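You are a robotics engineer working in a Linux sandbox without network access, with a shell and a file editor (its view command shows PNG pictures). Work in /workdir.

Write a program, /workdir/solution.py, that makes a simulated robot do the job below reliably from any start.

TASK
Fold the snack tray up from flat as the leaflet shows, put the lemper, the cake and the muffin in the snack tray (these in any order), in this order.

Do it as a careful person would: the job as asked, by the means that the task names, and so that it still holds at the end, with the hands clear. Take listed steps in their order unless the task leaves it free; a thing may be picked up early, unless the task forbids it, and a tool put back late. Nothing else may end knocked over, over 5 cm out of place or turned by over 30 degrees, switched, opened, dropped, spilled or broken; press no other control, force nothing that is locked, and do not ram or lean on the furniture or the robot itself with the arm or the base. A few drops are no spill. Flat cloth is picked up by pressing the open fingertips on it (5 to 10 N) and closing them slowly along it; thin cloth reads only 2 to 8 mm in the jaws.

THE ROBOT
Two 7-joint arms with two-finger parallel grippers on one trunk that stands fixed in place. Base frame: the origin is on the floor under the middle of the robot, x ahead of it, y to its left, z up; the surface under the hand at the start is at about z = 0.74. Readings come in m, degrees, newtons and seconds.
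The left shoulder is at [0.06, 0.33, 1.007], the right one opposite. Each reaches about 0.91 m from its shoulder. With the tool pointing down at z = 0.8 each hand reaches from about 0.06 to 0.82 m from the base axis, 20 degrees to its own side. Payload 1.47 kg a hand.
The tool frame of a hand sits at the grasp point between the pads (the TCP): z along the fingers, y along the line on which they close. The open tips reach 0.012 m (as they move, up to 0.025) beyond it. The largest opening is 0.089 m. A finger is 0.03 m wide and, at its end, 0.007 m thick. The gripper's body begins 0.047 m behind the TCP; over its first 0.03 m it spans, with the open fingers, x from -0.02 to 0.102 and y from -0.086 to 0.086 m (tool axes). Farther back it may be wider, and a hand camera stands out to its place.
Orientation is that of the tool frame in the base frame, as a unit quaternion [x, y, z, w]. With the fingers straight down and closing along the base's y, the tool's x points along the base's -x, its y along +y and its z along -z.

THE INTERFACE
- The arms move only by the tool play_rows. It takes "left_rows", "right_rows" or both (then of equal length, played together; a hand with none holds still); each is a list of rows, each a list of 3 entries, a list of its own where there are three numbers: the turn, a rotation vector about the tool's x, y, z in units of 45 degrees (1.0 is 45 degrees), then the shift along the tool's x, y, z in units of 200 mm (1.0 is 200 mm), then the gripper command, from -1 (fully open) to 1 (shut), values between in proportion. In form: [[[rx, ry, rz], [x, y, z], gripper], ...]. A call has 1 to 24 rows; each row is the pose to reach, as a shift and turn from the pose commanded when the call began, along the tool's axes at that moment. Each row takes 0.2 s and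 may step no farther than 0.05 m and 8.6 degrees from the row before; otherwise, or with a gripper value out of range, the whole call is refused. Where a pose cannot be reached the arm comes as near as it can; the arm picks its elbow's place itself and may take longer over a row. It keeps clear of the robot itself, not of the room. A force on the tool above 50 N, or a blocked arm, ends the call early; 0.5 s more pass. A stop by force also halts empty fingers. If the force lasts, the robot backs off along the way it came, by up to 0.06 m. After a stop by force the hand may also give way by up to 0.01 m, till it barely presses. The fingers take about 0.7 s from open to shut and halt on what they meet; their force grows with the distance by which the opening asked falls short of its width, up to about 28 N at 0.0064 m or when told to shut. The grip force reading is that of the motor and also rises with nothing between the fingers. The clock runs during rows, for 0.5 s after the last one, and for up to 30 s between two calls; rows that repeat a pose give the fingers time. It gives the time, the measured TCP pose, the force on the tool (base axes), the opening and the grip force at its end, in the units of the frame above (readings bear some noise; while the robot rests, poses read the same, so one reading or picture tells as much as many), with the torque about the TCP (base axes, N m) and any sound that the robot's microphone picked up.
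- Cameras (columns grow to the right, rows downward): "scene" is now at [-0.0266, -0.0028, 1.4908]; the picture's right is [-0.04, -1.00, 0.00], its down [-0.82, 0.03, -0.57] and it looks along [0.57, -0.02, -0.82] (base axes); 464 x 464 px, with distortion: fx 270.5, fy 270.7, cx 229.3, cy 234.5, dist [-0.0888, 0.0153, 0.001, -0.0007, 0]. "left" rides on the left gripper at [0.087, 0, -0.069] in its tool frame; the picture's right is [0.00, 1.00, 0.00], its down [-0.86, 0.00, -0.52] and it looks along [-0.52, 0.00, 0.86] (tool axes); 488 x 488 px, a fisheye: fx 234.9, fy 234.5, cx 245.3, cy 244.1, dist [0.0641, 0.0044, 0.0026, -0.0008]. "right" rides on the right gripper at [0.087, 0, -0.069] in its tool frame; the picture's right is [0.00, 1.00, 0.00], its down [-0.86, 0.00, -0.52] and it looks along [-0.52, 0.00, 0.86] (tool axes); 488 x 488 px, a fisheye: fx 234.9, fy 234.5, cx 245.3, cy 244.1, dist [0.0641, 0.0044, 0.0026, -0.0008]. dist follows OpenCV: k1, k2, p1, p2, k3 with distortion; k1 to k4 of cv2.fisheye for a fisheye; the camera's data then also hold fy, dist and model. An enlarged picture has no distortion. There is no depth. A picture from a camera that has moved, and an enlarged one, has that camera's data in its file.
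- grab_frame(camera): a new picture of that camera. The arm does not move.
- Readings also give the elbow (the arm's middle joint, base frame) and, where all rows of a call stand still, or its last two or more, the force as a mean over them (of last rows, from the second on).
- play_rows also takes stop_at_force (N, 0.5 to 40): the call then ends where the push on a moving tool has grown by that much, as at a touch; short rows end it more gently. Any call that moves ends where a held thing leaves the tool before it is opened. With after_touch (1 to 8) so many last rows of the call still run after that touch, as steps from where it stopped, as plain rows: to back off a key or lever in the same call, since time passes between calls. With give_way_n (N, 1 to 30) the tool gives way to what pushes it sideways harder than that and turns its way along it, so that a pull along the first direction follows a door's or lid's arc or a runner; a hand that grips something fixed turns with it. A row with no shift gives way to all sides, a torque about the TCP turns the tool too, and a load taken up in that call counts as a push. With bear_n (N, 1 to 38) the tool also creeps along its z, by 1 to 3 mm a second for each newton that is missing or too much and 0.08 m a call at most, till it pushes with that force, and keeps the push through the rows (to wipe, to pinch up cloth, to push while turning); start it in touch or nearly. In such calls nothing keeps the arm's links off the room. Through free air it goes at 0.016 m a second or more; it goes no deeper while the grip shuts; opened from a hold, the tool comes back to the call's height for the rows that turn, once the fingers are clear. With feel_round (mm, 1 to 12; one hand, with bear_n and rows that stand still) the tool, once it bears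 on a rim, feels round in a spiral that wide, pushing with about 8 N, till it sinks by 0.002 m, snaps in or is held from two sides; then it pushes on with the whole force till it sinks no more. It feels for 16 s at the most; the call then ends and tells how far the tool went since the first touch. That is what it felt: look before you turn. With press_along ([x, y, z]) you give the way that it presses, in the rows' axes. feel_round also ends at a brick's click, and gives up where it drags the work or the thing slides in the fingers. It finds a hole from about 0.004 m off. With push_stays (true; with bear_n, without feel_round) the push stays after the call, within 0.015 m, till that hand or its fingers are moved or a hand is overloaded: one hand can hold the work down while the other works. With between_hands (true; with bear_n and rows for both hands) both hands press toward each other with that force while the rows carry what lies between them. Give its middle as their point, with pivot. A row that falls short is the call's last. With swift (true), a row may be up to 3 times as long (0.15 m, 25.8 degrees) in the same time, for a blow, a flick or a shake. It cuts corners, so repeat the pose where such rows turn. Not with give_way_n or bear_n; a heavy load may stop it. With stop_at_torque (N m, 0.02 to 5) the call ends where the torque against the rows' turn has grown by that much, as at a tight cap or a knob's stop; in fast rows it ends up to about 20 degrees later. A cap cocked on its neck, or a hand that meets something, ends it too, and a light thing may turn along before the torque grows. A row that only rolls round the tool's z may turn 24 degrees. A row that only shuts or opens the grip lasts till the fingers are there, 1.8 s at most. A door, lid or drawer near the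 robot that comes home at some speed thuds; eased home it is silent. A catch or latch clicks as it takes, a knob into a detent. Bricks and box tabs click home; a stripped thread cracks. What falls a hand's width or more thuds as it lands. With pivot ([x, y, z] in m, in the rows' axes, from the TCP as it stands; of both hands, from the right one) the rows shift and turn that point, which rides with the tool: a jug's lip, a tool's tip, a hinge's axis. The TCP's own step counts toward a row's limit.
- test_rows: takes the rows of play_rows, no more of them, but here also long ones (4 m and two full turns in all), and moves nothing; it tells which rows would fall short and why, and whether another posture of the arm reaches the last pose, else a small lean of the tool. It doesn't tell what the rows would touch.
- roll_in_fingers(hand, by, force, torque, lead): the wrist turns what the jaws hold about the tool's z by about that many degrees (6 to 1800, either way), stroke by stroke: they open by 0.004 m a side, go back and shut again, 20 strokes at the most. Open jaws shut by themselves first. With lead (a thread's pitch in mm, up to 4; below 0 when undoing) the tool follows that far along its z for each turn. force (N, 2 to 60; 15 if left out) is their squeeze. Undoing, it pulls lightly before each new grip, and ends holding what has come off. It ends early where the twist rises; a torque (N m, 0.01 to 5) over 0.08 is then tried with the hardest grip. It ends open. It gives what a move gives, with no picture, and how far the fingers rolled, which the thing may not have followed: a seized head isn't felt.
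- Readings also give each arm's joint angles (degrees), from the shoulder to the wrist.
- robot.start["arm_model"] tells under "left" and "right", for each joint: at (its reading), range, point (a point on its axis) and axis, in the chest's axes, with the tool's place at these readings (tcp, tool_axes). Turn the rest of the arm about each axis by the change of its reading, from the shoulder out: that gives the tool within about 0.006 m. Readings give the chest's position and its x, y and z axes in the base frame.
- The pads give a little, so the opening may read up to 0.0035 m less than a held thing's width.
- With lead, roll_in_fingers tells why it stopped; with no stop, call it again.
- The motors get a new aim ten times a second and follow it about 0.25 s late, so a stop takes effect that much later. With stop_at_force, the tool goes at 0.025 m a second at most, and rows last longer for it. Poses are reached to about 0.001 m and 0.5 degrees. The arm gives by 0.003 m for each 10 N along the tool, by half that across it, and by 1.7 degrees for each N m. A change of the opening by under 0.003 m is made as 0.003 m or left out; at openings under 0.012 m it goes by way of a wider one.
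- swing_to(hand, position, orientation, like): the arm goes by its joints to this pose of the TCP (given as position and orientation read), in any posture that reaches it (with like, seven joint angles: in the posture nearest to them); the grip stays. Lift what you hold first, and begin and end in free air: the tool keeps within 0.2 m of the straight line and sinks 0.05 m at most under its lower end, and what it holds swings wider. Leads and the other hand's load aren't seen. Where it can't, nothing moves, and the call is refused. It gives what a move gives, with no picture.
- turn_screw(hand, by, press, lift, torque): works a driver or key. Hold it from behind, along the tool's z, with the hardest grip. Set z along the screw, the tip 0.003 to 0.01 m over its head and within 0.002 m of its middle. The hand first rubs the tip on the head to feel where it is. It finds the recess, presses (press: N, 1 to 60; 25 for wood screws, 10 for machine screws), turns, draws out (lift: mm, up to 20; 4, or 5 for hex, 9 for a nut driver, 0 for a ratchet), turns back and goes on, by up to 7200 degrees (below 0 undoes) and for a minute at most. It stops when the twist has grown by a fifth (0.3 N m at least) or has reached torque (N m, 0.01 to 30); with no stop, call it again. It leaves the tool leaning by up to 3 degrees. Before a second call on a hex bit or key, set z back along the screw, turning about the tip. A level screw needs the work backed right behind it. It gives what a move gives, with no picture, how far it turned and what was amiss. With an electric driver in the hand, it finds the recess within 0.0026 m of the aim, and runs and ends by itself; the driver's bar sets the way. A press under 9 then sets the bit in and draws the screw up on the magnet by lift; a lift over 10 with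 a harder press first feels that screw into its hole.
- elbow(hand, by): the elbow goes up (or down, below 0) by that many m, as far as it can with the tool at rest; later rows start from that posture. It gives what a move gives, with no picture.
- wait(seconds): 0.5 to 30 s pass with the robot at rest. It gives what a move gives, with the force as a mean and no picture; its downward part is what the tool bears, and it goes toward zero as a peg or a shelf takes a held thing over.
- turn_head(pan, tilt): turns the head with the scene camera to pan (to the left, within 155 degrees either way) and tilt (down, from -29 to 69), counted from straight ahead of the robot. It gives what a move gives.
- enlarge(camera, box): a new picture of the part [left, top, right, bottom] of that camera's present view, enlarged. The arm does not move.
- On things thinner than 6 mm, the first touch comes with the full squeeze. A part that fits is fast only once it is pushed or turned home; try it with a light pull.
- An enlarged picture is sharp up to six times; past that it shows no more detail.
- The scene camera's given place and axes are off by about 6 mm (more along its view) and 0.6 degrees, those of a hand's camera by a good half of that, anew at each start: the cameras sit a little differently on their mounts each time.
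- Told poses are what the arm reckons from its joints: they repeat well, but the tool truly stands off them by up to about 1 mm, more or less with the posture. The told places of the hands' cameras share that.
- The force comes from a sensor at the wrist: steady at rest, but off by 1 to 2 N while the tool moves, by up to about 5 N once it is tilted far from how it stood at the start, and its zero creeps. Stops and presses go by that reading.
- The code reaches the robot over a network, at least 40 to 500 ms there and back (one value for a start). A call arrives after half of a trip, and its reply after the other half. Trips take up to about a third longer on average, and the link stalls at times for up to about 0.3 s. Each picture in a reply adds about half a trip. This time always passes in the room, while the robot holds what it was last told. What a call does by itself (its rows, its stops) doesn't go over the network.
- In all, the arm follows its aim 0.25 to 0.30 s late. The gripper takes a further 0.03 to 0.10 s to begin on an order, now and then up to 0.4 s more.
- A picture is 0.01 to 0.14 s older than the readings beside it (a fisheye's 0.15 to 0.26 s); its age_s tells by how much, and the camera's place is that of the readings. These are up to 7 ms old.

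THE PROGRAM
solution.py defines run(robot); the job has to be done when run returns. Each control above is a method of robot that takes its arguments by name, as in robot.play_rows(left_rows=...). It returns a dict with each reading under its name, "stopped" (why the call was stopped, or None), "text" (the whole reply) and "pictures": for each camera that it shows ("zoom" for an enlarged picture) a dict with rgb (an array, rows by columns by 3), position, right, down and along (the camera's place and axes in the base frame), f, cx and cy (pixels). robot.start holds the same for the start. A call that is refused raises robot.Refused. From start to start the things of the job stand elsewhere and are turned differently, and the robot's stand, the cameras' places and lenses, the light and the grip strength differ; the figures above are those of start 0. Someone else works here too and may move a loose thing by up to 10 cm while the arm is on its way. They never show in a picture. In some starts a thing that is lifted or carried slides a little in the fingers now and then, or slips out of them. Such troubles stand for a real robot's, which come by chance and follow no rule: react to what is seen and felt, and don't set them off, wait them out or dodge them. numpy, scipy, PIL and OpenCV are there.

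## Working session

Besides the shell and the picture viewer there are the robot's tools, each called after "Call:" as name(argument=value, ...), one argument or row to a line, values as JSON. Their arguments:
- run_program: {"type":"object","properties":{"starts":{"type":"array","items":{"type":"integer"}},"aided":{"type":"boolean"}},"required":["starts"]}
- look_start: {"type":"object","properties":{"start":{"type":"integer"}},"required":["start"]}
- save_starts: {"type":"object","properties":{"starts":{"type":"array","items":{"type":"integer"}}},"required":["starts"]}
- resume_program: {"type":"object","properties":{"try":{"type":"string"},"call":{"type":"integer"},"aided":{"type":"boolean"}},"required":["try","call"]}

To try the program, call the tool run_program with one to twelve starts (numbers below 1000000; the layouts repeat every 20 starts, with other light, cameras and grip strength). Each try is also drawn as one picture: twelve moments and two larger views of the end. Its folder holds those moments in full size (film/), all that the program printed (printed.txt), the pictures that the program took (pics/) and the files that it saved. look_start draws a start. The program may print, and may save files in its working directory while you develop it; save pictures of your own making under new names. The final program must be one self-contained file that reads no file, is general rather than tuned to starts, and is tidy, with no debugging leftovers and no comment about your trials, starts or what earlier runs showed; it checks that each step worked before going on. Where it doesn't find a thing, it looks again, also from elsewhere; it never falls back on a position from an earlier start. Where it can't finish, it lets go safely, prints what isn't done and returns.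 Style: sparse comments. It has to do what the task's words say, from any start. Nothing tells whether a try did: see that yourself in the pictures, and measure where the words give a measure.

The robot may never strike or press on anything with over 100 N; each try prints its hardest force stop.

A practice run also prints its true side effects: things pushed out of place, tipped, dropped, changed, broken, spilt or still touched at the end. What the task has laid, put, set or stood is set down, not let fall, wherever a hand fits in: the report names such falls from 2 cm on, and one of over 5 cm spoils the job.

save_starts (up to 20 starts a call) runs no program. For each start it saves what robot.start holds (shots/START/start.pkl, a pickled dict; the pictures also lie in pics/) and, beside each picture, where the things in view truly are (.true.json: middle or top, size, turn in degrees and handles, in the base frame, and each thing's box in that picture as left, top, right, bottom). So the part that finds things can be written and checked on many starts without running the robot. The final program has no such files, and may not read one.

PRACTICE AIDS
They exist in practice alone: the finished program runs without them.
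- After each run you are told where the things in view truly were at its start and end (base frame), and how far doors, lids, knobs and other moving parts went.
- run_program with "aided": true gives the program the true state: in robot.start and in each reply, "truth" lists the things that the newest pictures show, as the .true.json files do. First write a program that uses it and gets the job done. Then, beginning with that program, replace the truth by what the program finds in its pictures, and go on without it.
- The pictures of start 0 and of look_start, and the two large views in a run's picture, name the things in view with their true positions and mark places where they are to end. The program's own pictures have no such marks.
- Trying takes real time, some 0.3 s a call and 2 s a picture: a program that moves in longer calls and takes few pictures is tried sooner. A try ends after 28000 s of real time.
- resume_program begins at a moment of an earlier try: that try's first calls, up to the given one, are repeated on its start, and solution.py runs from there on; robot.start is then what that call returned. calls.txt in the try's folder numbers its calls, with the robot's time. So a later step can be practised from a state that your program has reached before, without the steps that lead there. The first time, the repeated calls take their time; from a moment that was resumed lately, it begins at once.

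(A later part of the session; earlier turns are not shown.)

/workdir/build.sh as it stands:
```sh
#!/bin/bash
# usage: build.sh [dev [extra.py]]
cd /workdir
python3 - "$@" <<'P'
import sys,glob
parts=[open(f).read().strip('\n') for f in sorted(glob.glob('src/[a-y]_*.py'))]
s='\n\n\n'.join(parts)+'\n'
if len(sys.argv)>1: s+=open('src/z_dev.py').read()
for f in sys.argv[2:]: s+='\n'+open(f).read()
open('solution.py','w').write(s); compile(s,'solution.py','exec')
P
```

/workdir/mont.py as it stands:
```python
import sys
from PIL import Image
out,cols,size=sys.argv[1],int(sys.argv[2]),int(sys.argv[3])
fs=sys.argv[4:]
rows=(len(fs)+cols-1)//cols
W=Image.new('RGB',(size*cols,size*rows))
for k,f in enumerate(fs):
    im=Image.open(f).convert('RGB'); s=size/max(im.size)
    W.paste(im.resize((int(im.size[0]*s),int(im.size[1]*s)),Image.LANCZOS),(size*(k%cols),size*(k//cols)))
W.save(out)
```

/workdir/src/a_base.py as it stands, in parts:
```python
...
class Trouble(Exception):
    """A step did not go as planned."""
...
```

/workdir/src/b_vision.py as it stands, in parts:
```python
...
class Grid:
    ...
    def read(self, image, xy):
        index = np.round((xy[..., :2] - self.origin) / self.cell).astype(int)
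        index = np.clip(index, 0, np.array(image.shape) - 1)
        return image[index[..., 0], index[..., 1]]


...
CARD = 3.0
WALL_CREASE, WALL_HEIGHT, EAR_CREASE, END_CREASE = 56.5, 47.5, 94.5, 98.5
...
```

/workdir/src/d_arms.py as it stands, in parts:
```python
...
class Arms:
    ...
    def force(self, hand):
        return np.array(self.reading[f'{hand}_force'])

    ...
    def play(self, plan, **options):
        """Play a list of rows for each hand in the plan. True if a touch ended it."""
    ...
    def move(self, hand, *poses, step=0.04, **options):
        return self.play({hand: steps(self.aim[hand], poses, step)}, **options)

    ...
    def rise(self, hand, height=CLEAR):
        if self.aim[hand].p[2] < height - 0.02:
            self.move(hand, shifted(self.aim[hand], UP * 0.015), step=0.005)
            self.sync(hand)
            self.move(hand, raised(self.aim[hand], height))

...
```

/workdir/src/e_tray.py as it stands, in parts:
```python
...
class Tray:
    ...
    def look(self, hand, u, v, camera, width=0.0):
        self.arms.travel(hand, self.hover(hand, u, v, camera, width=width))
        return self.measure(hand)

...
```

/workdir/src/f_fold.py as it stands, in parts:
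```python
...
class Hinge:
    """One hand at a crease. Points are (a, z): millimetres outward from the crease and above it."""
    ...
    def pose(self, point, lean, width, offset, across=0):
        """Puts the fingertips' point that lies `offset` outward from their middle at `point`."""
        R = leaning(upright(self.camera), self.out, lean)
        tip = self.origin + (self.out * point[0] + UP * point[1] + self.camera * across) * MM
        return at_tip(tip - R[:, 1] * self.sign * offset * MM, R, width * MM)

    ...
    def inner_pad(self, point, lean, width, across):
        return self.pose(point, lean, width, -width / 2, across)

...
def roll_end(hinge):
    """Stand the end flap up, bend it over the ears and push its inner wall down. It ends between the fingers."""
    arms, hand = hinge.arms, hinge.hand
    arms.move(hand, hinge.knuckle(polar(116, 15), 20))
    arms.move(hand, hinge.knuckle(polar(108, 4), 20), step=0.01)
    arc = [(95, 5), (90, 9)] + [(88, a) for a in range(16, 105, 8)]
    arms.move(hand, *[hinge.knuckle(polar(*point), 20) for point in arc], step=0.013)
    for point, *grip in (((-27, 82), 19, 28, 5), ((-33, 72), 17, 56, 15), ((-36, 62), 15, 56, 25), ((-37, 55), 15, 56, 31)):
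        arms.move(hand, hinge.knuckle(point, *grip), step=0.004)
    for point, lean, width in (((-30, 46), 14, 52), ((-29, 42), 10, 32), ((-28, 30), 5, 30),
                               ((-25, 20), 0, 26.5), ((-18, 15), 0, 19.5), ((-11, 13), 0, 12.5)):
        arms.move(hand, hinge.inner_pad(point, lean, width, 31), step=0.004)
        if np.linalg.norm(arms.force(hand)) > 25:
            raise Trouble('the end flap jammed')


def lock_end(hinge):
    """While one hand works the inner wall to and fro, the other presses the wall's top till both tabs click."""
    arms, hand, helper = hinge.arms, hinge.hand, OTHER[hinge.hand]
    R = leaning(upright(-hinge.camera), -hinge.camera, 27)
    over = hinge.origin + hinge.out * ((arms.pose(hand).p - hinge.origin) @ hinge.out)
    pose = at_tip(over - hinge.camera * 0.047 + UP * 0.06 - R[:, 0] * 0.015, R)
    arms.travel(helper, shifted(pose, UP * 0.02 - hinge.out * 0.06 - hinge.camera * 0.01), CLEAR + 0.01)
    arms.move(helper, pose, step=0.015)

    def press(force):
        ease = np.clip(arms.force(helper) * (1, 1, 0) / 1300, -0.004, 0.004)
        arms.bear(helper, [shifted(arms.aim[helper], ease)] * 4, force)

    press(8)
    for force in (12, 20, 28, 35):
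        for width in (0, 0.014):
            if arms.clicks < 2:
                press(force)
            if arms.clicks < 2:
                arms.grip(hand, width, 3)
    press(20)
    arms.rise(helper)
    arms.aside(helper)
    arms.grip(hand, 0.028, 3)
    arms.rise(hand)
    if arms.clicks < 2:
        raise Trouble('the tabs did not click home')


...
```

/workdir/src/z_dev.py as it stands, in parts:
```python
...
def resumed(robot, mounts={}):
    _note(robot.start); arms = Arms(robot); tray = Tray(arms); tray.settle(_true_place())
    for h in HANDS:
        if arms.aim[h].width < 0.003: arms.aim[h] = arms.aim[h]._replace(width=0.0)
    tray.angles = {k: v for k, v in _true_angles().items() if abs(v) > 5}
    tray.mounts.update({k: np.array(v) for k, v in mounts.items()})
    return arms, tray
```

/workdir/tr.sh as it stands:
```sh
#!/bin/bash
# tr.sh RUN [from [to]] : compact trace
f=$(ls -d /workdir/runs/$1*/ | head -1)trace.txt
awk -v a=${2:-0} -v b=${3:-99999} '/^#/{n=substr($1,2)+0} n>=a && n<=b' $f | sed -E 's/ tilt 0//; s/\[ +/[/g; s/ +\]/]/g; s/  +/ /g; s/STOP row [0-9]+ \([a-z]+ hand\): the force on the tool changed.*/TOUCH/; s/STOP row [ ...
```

```bash
cd /workdir && python3 - <<'E'
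s=open('src/f_fold.py').read()
old=s[s.index("    for point, lean, width in (((-30, 46)"):s.index("def lock_end")]
new='''    for way in ((((-30, 46), 14, 52), ((-29, 42), 10, 32)), (((-30, 30), 5, 32), ((-31, 20), 0, 33), ((-31, 5), 0, 33))):
        arms.move(hand, *[hinge.inner_pad(*point, 31) for point in way], step=0.004)
    close_on_wall(hinge)


def close_on_wall(hinge):
    """Shut the fingers from the inside, rising a little so that the tabs clear the floor."""
    arms, hand = hinge.arms, hinge.hand
    if np.linalg.norm(arms.force(hand)) > 15:
        raise Trouble('the end flap jammed')
    arms.play({hand: [hinge.inner_pad((2 - width, 8.5 - width / 10), 0, width, 31) for width in (29, 25, 21, 17, 13, 13)]})
    arms.move(hand, *[hinge.inner_pad((-3.2, 7), 0, 0, 31)] * 2)
    if arms.pose(hand).width > 0.0125:
        raise Trouble('the inner wall did not come upright')


'''
s=s.replace(old,new).replace("for width in (0, 0.014):","for width in (0.013, 0):")
open('src/f_fold.py','w').write(s)
E
cat > e.py <<'E'
def run(robot):
    arms,tray=resumed(robot); place=tray.place; hand='right'; end=-1
    arms.aim[hand]=arms.aim[hand]._replace(width=0.032)
    hinge=Hinge(arms, hand, place(END_CREASE * end, 0, CARD / 2), place.u * end, -place.v * end)
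    try:
        arms.move(hand, *[hinge.inner_pad(*point, 31) for point in (((-30, 30), 5, 32), ((-31, 20), 0, 33), ((-31, 5), 0, 33))], step=0.004)
        close_on_wall(hinge); arms.rise('left'); lock_end(hinge); tray.look(hand, 60 * end, 0, -place.v * end, 0.028)
    except Trouble as e: print('TROUBLE',e)
E
./build.sh dev e.py
```

```text
(no output)
```

Call:
resume_program(
  try="048_start13",
  call=194,
  aided=true,
)

```text
start 13: the program ran to its end; ended at 408 s after 22 calls; force stops 0; side effects: none; picture: runs/050_start13/film.png
truly, at the start (base frame, m): snack tray middle [0.474, 0.124, 0.741], turned -105.0 degrees; lemper middle [0.638, -0.244, 0.766], turned 146.0 degrees; snack tray inside top [0.478, 0.123, 0.743], turned -105.0 degrees; cake middle [0.572, -0.202, 0.765], turned 61.0 degrees; muffin middle [0.507, -0.161, 0.767], turned 58.0 degrees; snack tray front wall middle [0.396, 0.145, 0.741], turned to -0.0 degrees (shut 90.0, open 0.0); snack tray left front ear middle [0.428, 0.26, 0.741], turned to -0.0 degrees (shut 90.0, open 0.0); snack tray left outer wall middle [0.505, 0.243, 0.741], turned to 0.0 degrees (shut 90.0, open 0.0); snack tray back wall middle [0.552, 0.104, 0.741], turned to -0.0 degrees (shut 90.0, open 0.0); snack tray left wall top middle [0.512, 0.269, 0.741], turned to -0.0 degrees (shut 90.0, open 0.0); snack tray right front ear middle [0.367, 0.029, 0.741], turned to 0.0 degrees (shut 90.0, open 0.0); snack tray right outer wall middle [0.443, 0.006, 0.741], turned to 0.0 degrees (shut 90.0, open 0.0); snack tray left back ear middle [0.581, 0.22, 0.741], turned to 0.0 degrees (shut 90.0, open 0.0); snack tray left inner wall middle [0.519, 0.295, 0.741], turned to -0.0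 degrees (shut 90.0, open 0.0); snack tray right wall top middle [0.436, -0.021, 0.741], turned to -0.0 degrees (shut 90.0, open 0.0); snack tray right back ear middle [0.521, -0.011, 0.741], turned to -0.0 degrees (shut 90.0, open 0.0)
truly, at the end (base frame, m): snack tray middle [0.466, 0.155, 0.741], turned -102.0 degrees; lemper middle [0.638, -0.244, 0.766], turned 146.0 degrees; snack tray inside top [0.47, 0.154, 0.743], turned -102.0 degrees; cake middle [0.572, -0.202, 0.765], turned 61.0 degrees; muffin middle [0.507, -0.161, 0.767], turned 58.0 degrees; snack tray right wall top middle [0.447, 0.062, 0.79], turned to 87.8 degrees (shut 90.0, open 0.0); snack tray right inner wall middle [0.448, 0.065, 0.766], turned to 91.3 degrees (shut 90.0, open 0.0); snack tray right outer wall middle [0.446, 0.058, 0.766], turned to 89.4 degrees (shut 90.0, open 0.0); snack tray right back ear middle [0.479, 0.055, 0.765], turned to 89.5 degrees (shut 90.0, open 0.0); snack tray right front ear middle [0.415, 0.068, 0.765], turned to 89.5 degrees (shut 90.0, open 0.0); snack tray back wall middle [0.522, 0.143, 0.766], turned to 88.0 degrees (shut 90.0, open 0.0); snack tray front wall middle [0.41, 0.167, 0.766], turned to 88.1 degrees (shut 90.0, open 0.0); snack tray left front ear middle [0.437, 0.283, 0.764], turned to 4.6 degrees (shut 90.0, open 0.0); snack tray left back ear middle [0.561, 0.251, 0.764], turned to -39.4 degrees (shut 90.0, open 0.0); snack tray left outer wall middle [0.492, 0.275, 0.742], turned to 0.0 degrees (shut 90.0, open 0.0); snack tray left inner wall middle [0.503, 0.328, 0.742], turned to -0.0 degrees (shut 90.0, open 0.0)
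truly, parts that move: snack tray front wall turns from 90 (shut) to 0 (open) degrees: -0 at the start, -0 to 88.1 on the way, 88.1 at the end; snack tray left front ear turns from 90 (shut) to 0 (open) degrees: -0 at the start, -0 to 4.7 on the way, 4.6 at the end; snack tray left outer wall turns from 90 (shut) to 0 (open) degrees: 0 at the start, 0 to 0.1 on the way, 0 at the end; snack tray back wall turns from 90 (shut) to 0 (open) degrees: -0 at the start, -0 to 88 on the way, 88 at the end; snack tray left wall top turns from 90 (shut) to 0 (open) degrees: -0 at the start, -0 to -0 on the way, -0 at the end; snack tray right front ear turns from 90 (shut) to 0 (open) degrees: 0 at the start, 0 to 92.4 on the way, 89.5 at the end; snack tray right outer wall turns from 90 (shut) to 0 (open) degrees: 0 at the start, 0 to 90 on the way, 89.4 at the end; snack tray left back ear turns from 90 (shut) to 0 (open) degrees: 0 at the start, -39.4 to 0 on the way, -39.4 at the end
```

```bash
cd /workdir; ./tr.sh 050 | sed -E 's/W [0-9/]+ L [-0-9/]+ [-0-9/]+//; s/end\.//; s/ q\[[^]]*\]//' | cut -c1-200
```

```text
#1 375.4 R [-84. 31. 6.4] w32.4 F[0.3,-0.6,2.8] | [0.467 0.156 78.]  R 92/92 90/97/54
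#2 377.7 close_on_wall R [-94.4 30.3 8.1] w14.0 F[0.2,0.3,-0.2] | [0.467 0.156 78.]  R 90/90 90/77/102 LEFT
#3 378.7 close_on_wall R [-95.3 30.8 7.9] w9.7 F[0.5,0.7,-0.2] | [0.467 0.156 78.]  R 90/90 90/78/102
#4 380.0 rise L [43.8 7.4 9.2] w0.0 F[1.2,0.4,1.7] | [0.466 0.156 78.]  R 90/90 90/78/102
#5 381.2 rise L [43.9 9.7 86.] w0.0 F[0.3,0.5,-0.4] | [0.467 0.156 78.]  R 90/90 90/78/102
#6 383.3 lock_travel.turn_for.aside L [247.5 141.9 145.3] w0.0 F[0.6,0.1,-0.1] | [0.467 0.155 78.]  R 90/90 90/78/102
#7 385.5 lock_travel.turn_for.swing L [247.4 141.3 145.1] w0.0 F[0.4,0.3,-0.1] | [0.467 0.155 78.]  R 90/90 90/78/102
#8 388.4 lock_travel L [-34.4 -43.9 88.7] w0.0 F[0.9,0.5,-0.4] | [0.467 0.155 78.]  R 90/90 90/78/102
#9 390.0 lock_end L [-94.6 -34.3 69.6] w0.0 F[0.2,0.9,0.0] | [0.467 0.155 78.]  R 90/90 90/78/102
#10 391.5 lock_press.bear L [-93.6 -33.4 58.7] w0.0 F[-1.7,2.9,6.3] | [0.468 0.155 78.]  R 90/90 90/78/102
#11 393.0 lock_press.bear L [-92.9 -34.6 58.4] w0.0 F[-0.4,0.0,12.4] | [0.467 0.155 78.]  R 90/90 90/78/102
#12 394.4 lock_grip R [-94. 31.1 7.9] w13.3 F[0.1,0.3,-0.1] | [0.467 0.155 78.]  R 90/90 90/83/96 HEARD click,click
#13 395.9 lock_press.bear L [-92.6 -35.1 57.5] w0.0 F[-2.3,2.7,20.0] | [0.467 0.155 78.] tilt 1  R 90/90 89/88/91
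#14 397.2 lock_rise L [-92. -32.7 61.8] w0.0 F[0.6,0.5,0.1] | [0.467 0.156 78.]  R 90/90 89/88/91
#15 398.0 lock_rise L [-92.4 -31.9 88.5] w0.0 F[0.3,0.6,-0.4] | [0.467 0.156 78.]  R 90/90 89/88/91
#16 401.4 lock_aside L [246.9 138.3 146.5] w0.0 F[0.2,0.5,0.1] | [0.466 0.155 78.]  R 90/90 89/88/91
#17 402.9 lock_grip R [-93.8 29.9 8.1] w28.5 F[0.1,0.3,-0.3] | [0.466 0.155 78.]  R 90/90 89/88/91
#18 404.3 lock_rise R [-94.3 29.9 23.5] w28.5 F[0.2,0.4,-0.5] | [0.466 0.155 78.]  R 90/90 89/88/91
#19 405.6 lock_rise R [-93.8 30.2 85.9] w28.5 F[0.1,0.2,-0.4] | [0.466 0.155 78.]  R 90/90 89/88/91
#20 406.6 look.travel R [-58.4 -1. 105.1] w28.5 F[0.4,0.3,-0.2] | [0.466 0.155 78.]  R 90/90 89/88/91
 FIT @22 err [-0.2 -2.3] 0.2 agree 0.96 moved 2.4 seen  R 92/92 91/88/20 | [0.466 0.155 78.] W 88/88 L 5/-39 0/0/0 R 90/90 89/88/91
```

```bash
cd /workdir && cut -c1-200 runs/039_start18/printed.txt; python3 mont.py v/a.png 4 380 $(ls runs/040_start18/pics/*right.png | sed -n '1p;4p') runs/039_start18/pics/033_right.png runs/039_start18/pics/050_right.png
```

```text
posture right [40.6, 27.1, -28.3, 118.2, 19.7, 39.0, 144.6] [ 13.  24.  -0. 119.   0.  37. 158.]
cake 6 0.0385 0.0 [-0.1, 0.9, 4.0] [0.574, -0.224, 0.767] [0.06, 0.03, 0.032] None
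cake 3 0.0364 0.1 [-0.6, 1.0, 3.8] [0.574, -0.223, 0.767] [0.06, 0.03, 0.032] None
cake 0 0.0333 0.1 [-1.3, 0.4, 4.1] [0.574, -0.223, 0.767] [0.06, 0.03, 0.032] None
cake -3 0.0297 0.1 [-0.7, 1.1, 3.9] [0.573, -0.222, 0.768] [0.06, 0.03, 0.032] None
 lifted 0.0269 0.0 [-0.1, 0.7, 0.8] {'name': 'cake', 'centre': [0.584, -0.235, 0.763], 'size': [0.06, 0.03, 0.032], 'yaw': -143.0, 'tilt': 0, 'foot_top_z': [0.747, 0.779]}
posture right [48.2, 24.2, -26.4, 122.5, 17.4, 36.9, 159.8] [ 22.  22.  -0. 123.   0.  35. 172.]
lemper 6 0.0441 0.0 [0.0, 0.1, -0.2] [0.517, -0.145, 0.766] [0.038, 0.06, 0.034] None
lemper 3 0.0409 0.0 [-0.1, 0.0, -0.2] [0.517, -0.145, 0.766] [0.038, 0.06, 0.034] None
lemper 0 0.0381 0.5 [0.0, 0.1, -0.1] [0.517, -0.145, 0.766] [0.038, 0.06, 0.034] None
lemper -3 0.0367 5.5 [-0.1, 0.1, 0.3] [0.517, -0.145, 0.766] [0.038, 0.06, 0.034] None
 lifted 0.0367 5.9 [0.1, -0.2, -0.7] {'name': 'lemper', 'centre': [0.517, -0.145, 0.786], 'size': [0.038, 0.06, 0.034], 'yaw': -60.0, 'tilt': 0, 'foot_top_z': [0.768, 0.803]}
muffin 6 0.0504 0.3 [0.1, -0.1, -0.3] [0.605, -0.283, 0.767] [0.044, 0.043, 0.036] None
muffin 3 0.0473 0.0 [0.1, -0.1, -0.4] [0.605, -0.283, 0.767] [0.044, 0.043, 0.036] None
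muffin 0 0.0441 0.1 [0.2, 0.0, -0.3] [0.605, -0.283, 0.767] [0.044, 0.043, 0.036] None
   STOPPED stopped in row 3 (right hand): the held thing left the tool; the commanded pose is now the measured one
muffin -3 0.042 1.6 [0.0, -0.1, -0.7] [0.605, -0.283, 0.767] [0.044, 0.043, 0.036] stopped in row 3 (right hand): the held thing left the tool; the commanded pose is now the measured one
 lifted 0.0416 1.3 [0.1, 0.0, -0.7] {'name': 'muffin', 'centre': [0.605, -0.283, 0.787], 'size': [0.044, 0.043, 0.036], 'yaw': -144.0, 'tilt': 0, 'foot_top_z': [0.769, 0.805]}
```

View /workdir/v/a.png

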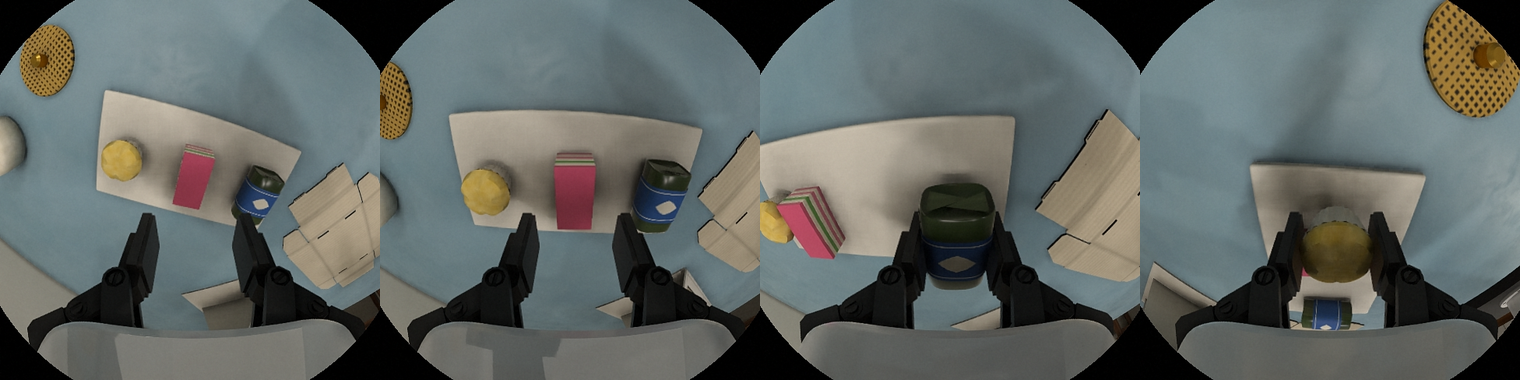

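```bash
cd /workdir && ls && wc -l src/*.py && cat build.sh && cat src/a_base.py src/b_vision.py
```

```text
build.sh
e.py
full.py
lib.py
mont.py
pics
runs
shots
solution.py
src
start0
t.py
tools.py
tr.sh
v
vt.py
   77 src/a_base.py
  279 src/b_vision.py
   98 src/c_room.py
  195 src/d_arms.py
  137 src/e_tray.py
  211 src/f_fold.py
   88 src/z_dev.py
 1085 total
#!/bin/bash
# usage: build.sh [dev [extra.py]]
cd /workdir
python3 - "$@" <<'P'
import sys,glob
parts=[open(f).read().strip('\n') for f in sorted(glob.glob('src/[a-y]_*.py'))]
s='\n\n\n'.join(parts)+'\n'
if len(sys.argv)>1: s+=open('src/z_dev.py').read()
for f in sys.argv[2:]: s+='\n'+open(f).read()
open('solution.py','w').write(s); compile(s,'solution.py','exec')
P
"""Fold the snack tray up from its flat blank, then put the lemper, the cake and the muffin in it.

Tray axes: u runs along the tray toward the robot's left, v across it toward the robot.
"""
import re
from collections import namedtuple

import cv2
import numpy as np
from scipy.optimize import least_squares
from scipy.spatial.transform import Rotation as Rot

TABLE = 0.74
MM = 0.001
UP = np.array([0.0, 0.0, 1.0])
HANDS = ('left', 'right')
SIDE = {'left': 1, 'right': -1}
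OTHER = {'left': 'right', 'right': 'left'}
SHOULDER = {hand: np.array([0.06, 0.33 * SIDE[hand], 1.007]) for hand in HANDS}
NEAR, FAR = 1, -1


class Trouble(Exception):
    """A step did not go as planned."""


def unit(v):
    v = np.asarray(v, float)
    return v / np.linalg.norm(v)


def heading(deg):
    return np.array([np.cos(np.radians(deg)), np.sin(np.radians(deg)), 0.0])


def bearing(v):
    return np.degrees(np.arctan2(v[1], v[0]))


def wrapped(deg):
    return (deg + 180) % 360 - 180


def polar(r, deg):
    return r * heading(deg)[:2]


def rotation(axis, deg):
    return Rot.from_rotvec(unit(axis) * deg, degrees=True).as_matrix()


def angle_between(R, S):
    return np.degrees(Rot.from_matrix(R.T @ S).magnitude())


class Place:
    """Position and heading of a thing on the table; called with millimetres along its own axes."""

    def __init__(self, x, y, yaw):
        self.xyw = np.array([x, y, yaw], float)
        self.centre = np.array([x, y, TABLE])
        self.yaw, self.u, self.v = yaw, heading(yaw), heading(yaw + 90)

    def __call__(self, u, v, z=0.0):
        return self.centre + (self.u * u + self.v * v + UP * z) * MM

    def points(self, local):
        return self.centre + np.asarray(local) @ np.array([self.u, self.v, UP])[:np.shape(local)[-1]] * MM

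    def local(self, p):
        return (np.asarray(p) - self.centre) @ np.array([self.u, self.v, UP]).T / MM

    def gap(self, other):
        """How far the middle or an end of the tray lies off its place in `other`, in metres."""
        return max(np.linalg.norm(self(u, 0) - other(u, 0)) for u in (-100, 100))


# ---------------------------------------------------------------- pictures

class View:
    """A picture with its colours taken relative to the blue of the table."""

    def __init__(self, pic, mount=np.zeros(6)):
        self.pic = pic
        self.given = np.array([pic['right'], pic['down'], pic['along']], float).T
        self.position, self.axes = self.mounted(mount)
        rgb = cv2.GaussianBlur(pic['rgb'].astype(np.float32), (0, 0), 0.7)
        log = np.log(rgb + 8)
        colour = np.dstack([log[..., 2] - log[..., 0], log[..., 1] - (log[..., 0] + log[..., 2]) / 2, log.mean(2)])
        lit = colour[colour[..., 2] > np.log(50)]
        bluest = np.percentile(lit[:, 0], 90)
        self.colour = colour - np.median(lit[np.abs(lit[:, 0] - bluest) < 0.1], 0)

    def mounted(self, mount):
        """The camera's place and axes, corrected by a shift (mm) and turn (degrees) in its own axes."""
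        turn = Rot.from_rotvec(mount[3:], degrees=True).as_matrix()
        return np.asarray(self.pic['position']) + self.given @ mount[:3] * MM, self.given @ turn

    def pixels(self, points):
        pic = self.pic
        x, y, z = np.moveaxis((points - self.position) @ self.axes, -1, 0)
        r = np.hypot(x, y) + 1e-12
        t = np.arctan2(r, z)
        if pic.get('model') == 'fisheye':
            k = pic['dist']
            scale = t * (1 + k[0] * t**2 + k[1] * t**4 + k[2] * t**6 + k[3] * t**8) / r
            a, b = x * scale, y * scale
        else:
            k1, k2, p1, p2, k3 = pic.get('dist', np.zeros(5))
            a, b = x / z, y / z
            q = a * a + b * b
            scale = 1 + k1 * q + k2 * q**2 + k3 * q**3
            a, b = (a * scale + 2 * p1 * a * b + p2 * (q + 2 * a * a),
                    b * scale + p1 * (q + 2 * b * b) + 2 * p2 * a * b)
        out = np.stack([pic['cx'] + pic['f'] * a, pic['cy'] + pic.get('fy', pic['f']) * b], -1)
        return np.where((t < 1.05)[..., None], out, -99).astype(np.float32)

    def sample(self, xy, z=TABLE):
        """Blueness, greenness and brightness at an array of points of a level plane; dark if unseen."""
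        q = self.pixels(np.dstack([xy, np.full(xy.shape[:2], z)]))
        return np.moveaxis(cv2.remap(self.colour, q[..., 0], q[..., 1], cv2.INTER_LINEAR,
                                     borderValue=(-0.25, 0, -9)), -1, 0)

    def cast(self, points, z=TABLE):
        """Where the camera sees these points against a level plane."""
        return hit(self.position, points - self.position, z)


def hit(origin, rays, z=TABLE):
    return origin[:2] + rays[..., :2] * (z - origin[2]) / np.minimum(rays[..., 2:], -1e-3)


def is_table(blue, green, light):
    return (blue > -0.17) & (blue < 0.2) & (np.abs(green) < 0.07) & (light > -1.0)


def is_card(blue, green, light):
    return (blue < -0.27) & (blue > -0.65) & (np.abs(green) < 0.09) & (light > -1.2)


class Grid:
    """Square cells on the table round a point; rows run along x, columns along y."""

    def __init__(self, centre, half, cell):
        self.cell, self.origin = cell, np.asarray(centre)[:2] - half
        steps = [np.arange(int(2 * h / cell) + 1) * cell for h in np.broadcast_to(half, 2)]
        self.xy = self.origin + np.dstack(np.meshgrid(*steps, indexing='ij'))

    def paint(self, outlines):
        mask = np.zeros(self.xy.shape[:2], np.uint8)
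        for outline in outlines:
            corners = np.round((outline - self.origin) / self.cell * 16).astype(np.int32)[:, ::-1]
            cv2.fillConvexPoly(mask, cv2.convexHull(np.ascontiguousarray(corners)), 1, shift=4)
        return mask

    def read(self, image, xy):
        index = np.round((xy[..., :2] - self.origin) / self.cell).astype(int)
        index = np.clip(index, 0, np.array(image.shape) - 1)
        return image[index[..., 0], index[..., 1]]


def disc(radius):
    return cv2.getStructuringElement(cv2.MORPH_ELLIPSE, (2 * radius + 1,) * 2)


# ---------------------------------------------------------------- the tray's shape

# Millimetres. Creases are named ('wall', side), ('ear', end, side) and ('outer' | 'top' | 'inner', end).
CARD = 3.0
WALL_CREASE, WALL_HEIGHT, EAR_CREASE, END_CREASE = 56.5, 47.5, 94.5, 98.5
EAR_OUTLINE = [(0, 3.2), (49, 3.2), (52.5, 6.5), (52.5, 30), (28, 44.5), (0, 45.5)]
END_PANELS = [('outer', 48.0, 57.5, 57.5), ('top', 6.5, 54.0, 53.5), ('inner', 45.3, 53.5, 50.8)]
FLAT = {}


def panels(angles):
    """Corners of the card's panels in the tray's axes, for crease angles in degrees (0 if not given)."""
    def slab(origin, a, b, outline):
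        mid = origin + np.array(outline) @ np.array([a, b])
        half = np.cross(a, b) * CARD / 2
        return np.vstack([mid + half, mid - half])

    def turned(a, b, crease):
        cos, sin = polar(1, angles.get(crease, 0))
        return a * cos + b * sin, b * cos - a * sin

    def oblong(a, b0, b1):
        return [(-a, b0), (a, b0), (a, b1), (-a, b1)]

    U, V, Z = np.eye(3)
    middle = Z * CARD / 2
    out = [slab(middle, U, V, oblong(END_CREASE, -WALL_CREASE, WALL_CREASE))]
    for side in (NEAR, FAR):
        origin = middle + V * side * WALL_CREASE
        rise, inward = turned(V * side, Z, ('wall', side))
        out.append(slab(origin, U, rise, oblong(EAR_CREASE, 0, WALL_HEIGHT)))
        for end in (1, -1):
            along = turned(U * end, inward, ('ear', end, side))[0]
            out.append(slab(origin + U * end * EAR_CREASE, along, rise, EAR_OUTLINE))
    for end in (1, -1):
        origin, along, inward = middle + U * end * END_CREASE, U * end, Z
        for name, length, root, tip in END_PANELS:
            along, inward = turned(along, inward, (name, end))
            out.append(slab(origin, along, V, [(0, -root), (0, root), (length, tip), (length, -tip)]))
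            origin = origin + along * length
    return out


def outlines(view, place, angles):
    return [view.cast(place.points(corners)) for corners in panels(angles)]


def card_map(view, grid):
    colour = view.sample(grid.xy)
    return is_card(*colour).astype(np.float32) - is_table(*colour)


def search_tray(view, guess, angles, reach, turns):
    """The best match of the tray's outline within `reach` of the guess, and its score (2 at best)."""
    cell, half = 3 * MM, 0.27
    grid, patch = Grid(guess.centre, np.add(reach, half), cell), Grid(guess.centre, half, cell)
    seen = card_map(view, grid)
    best = (-9, guess)
    for turn in turns:
        inside = patch.paint(outlines(view, Place(*guess.xyw + (0, 0, turn)), angles))
        around = cv2.dilate(inside, disc(5)) - inside
        within = inside - cv2.erode(inside, disc(10))
        template = within / within.sum() - around / around.sum()
        scores = cv2.matchTemplate(seen, template.astype(np.float32), cv2.TM_CCORR)
        i, j = np.unravel_index(scores.argmax(), scores.shape)
        if scores[i, j] > best[0]:
            xy = guess.centre[:2] + grid.xy[i, j] - patch.origin
            best = (scores[i, j], Place(*xy, guess.yaw + turn))
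    return best[1], best[0]


def best_shape(view, place, shapes):
    """Of several sets of crease angles, the first that explains the picture about as well as any."""
    grid = Grid(place.centre, 0.27, 1.5 * MM)
    seen = card_map(view, grid)
    scores = np.array([(seen * grid.paint(outlines(view, place, shape))).sum() for shape in shapes])
    return shapes[np.argmax(scores > scores.max() - 25)]


class Edges:
    """Points on the expected outline of the tray, matched to card-to-table edges in one view."""

    def __init__(self, view, place, angles, reach):
        self.view = view
        shapes = outlines(view, place, angles)
        first = np.cumsum([0] + [len(shape) for shape in shapes])
        corners = np.vstack(shapes)
        samples = []
        for shape, offset in zip(shapes, first):
            hull = cv2.convexHull((shape / MM).astype(np.float32), returnPoints=False).ravel() + offset
            for i, j in zip(hull, np.roll(hull, -1)):
                n = int(np.linalg.norm(corners[j] - corners[i]) / 0.004)
                samples += [(i, j, (k + 0.5) / n) for k in range(n)]
        i, j, t = np.array(samples).T
        i, j, t = i.astype(int), j.astype(int), t[:, None]
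        along = corners[j] - corners[i]
        points = corners[i] + along * t
        normal = along[:, ::-1] * (1, -1) / np.linalg.norm(along, axis=1, keepdims=True)

        grid = Grid(place.centre, 0.3, MM)
        covered = grid.paint(shapes)
        exposed = sum(grid.read(covered, points + normal * d) for d in (0.002, 0.005)) == 0

        # Steps along each normal are about half a pixel long.
        pixel = [view.pixels(np.c_[points + normal * d, np.full(len(points), TABLE)]) for d in (0, MM)]
        step = np.clip(0.5 * MM / (np.linalg.norm(pixel[1] - pixel[0], axis=1) + 1e-6), 0.2 * MM, 2 * MM)
        span = 5
        offsets = np.arange(-45, 46) * step[:, None]
        colour = view.sample(points[:, None] + normal[:, None] * offsets[..., None])
        table, card = is_table(*colour), is_card(*colour)
        rise = np.clip(colour[0], -0.5, 0.05)
        rise = np.roll(rise, -2, 1) + np.roll(rise, -1, 1) - np.roll(rise, 1, 1) - np.roll(rise, 2, 1)
        likely = np.roll(table, -span, 1) & np.roll(card, span, 1) & (np.abs(offsets) < reach + step[:, None])
        likely[:, :span] = likely[:, -span:] = False
        k = np.where(likely, rise * (1 - 0.3 * np.abs(offsets) / reach), -9).argmax(1).clip(1, 89)
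        rows = np.arange(len(k))
        a, b, c = (rise[rows, k + d] for d in (-1, 0, 1))
        offset = offsets[rows, k] + step * np.clip((a - c) / 2 / np.minimum(a - 2 * b + c, -1e-3), -1, 1)
        found = exposed & likely[rows, k] & (b > 0.2)
        visible = (table | card)[:, 45 - span] & (table | card)[:, 45 + span]
        self.expected = (exposed & (visible | found)).sum()

        self.i, self.j, self.t, self.normal = i[found], j[found], t[found], normal[found]
        self.sigma = 0.3 * MM + step[found]
        seen = np.c_[points + normal * offset[:, None], np.full(len(points), TABLE)][found]
        self.rays = (seen - view.position) @ view.axes

    def misfit(self, corners, position, axes):
        points = corners[self.i] * (1 - self.t) + corners[self.j] * self.t
        off = hit(position, points - position) - hit(position, self.rays @ axes.T)
        return (off * self.normal).sum(1) / self.sigma


def robust(misfit):
    return misfit / (1 + misfit**2) ** 0.3


def agreement(edges, misfit):
    return (np.abs(misfit) < 2).sum() / max(sum(e.expected for e in edges), 60)


def fit_tray(views, place, angles, slack):
    """Refine the tray's place and the creases named in `slack` (how far each may be off, in degrees).

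    Returns the place, the angles and the share of the visible outline that agrees with them."""
    names = list(slack)
    start = np.r_[place.xyw, [angles.get(name, 0) for name in names]]
    spread = np.r_[0.02, 0.02, 10, list(slack.values())]

    def unpack(x):
        values = start + x * spread
        return Place(*values[:3]), {**angles, **dict(zip(names, values[3:]))}

    def misfit(x):
        place, angles = unpack(x)
        corners = place.points(np.vstack(panels(angles)))
        return np.concatenate([e.misfit(corners, e.view.position, e.view.axes) for e in edges])

    x = np.zeros(len(start))
    for reach in (0.012, 0.006, 0.003):
        edges = [Edges(view, *unpack(x), reach) for view in views]
        x = least_squares(lambda x: np.r_[robust(misfit(x) * 0.003 / reach), x * 2], x, max_nfev=12).x
    return *unpack(x), agreement(edges, misfit(x))


def fit_mounts(pictures, place):
    """From several pictures (hand, picture) of the flat blank: its place, both cameras' mount errors, the agreement."""
    corners = np.vstack(panels(FLAT))
    spread = np.r_[0.02, 0.02, 10, ([3.0] * 3 + [0.35] * 3) * 2]
    start = np.r_[place.xyw, np.zeros(12)]
    views = [View(pic) for _, pic in pictures]

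    def unpack(x):
        values = start + x * spread
        return Place(*values[:3]), {'left': values[3:9], 'right': values[9:]}

    def misfit(x):
        place, mounts = unpack(x)
        return np.concatenate([e.misfit(place.points(corners), *e.view.mounted(mounts[hand]))
                               for e, (hand, _) in zip(edges, pictures)])

    x = np.zeros(15)
    for reach in (0.016, 0.008, 0.004, 0.003):
        place, mounts = unpack(x)
        for view, (hand, _) in zip(views, pictures):
            view.position, view.axes = view.mounted(mounts[hand])
        edges = [Edges(view, place, FLAT, reach) for view in views]
        x = least_squares(lambda x: np.r_[robust(misfit(x) * 0.003 / reach), x * 6], x, max_nfev=15).x
    return *unpack(x), agreement(edges, misfit(x))
```

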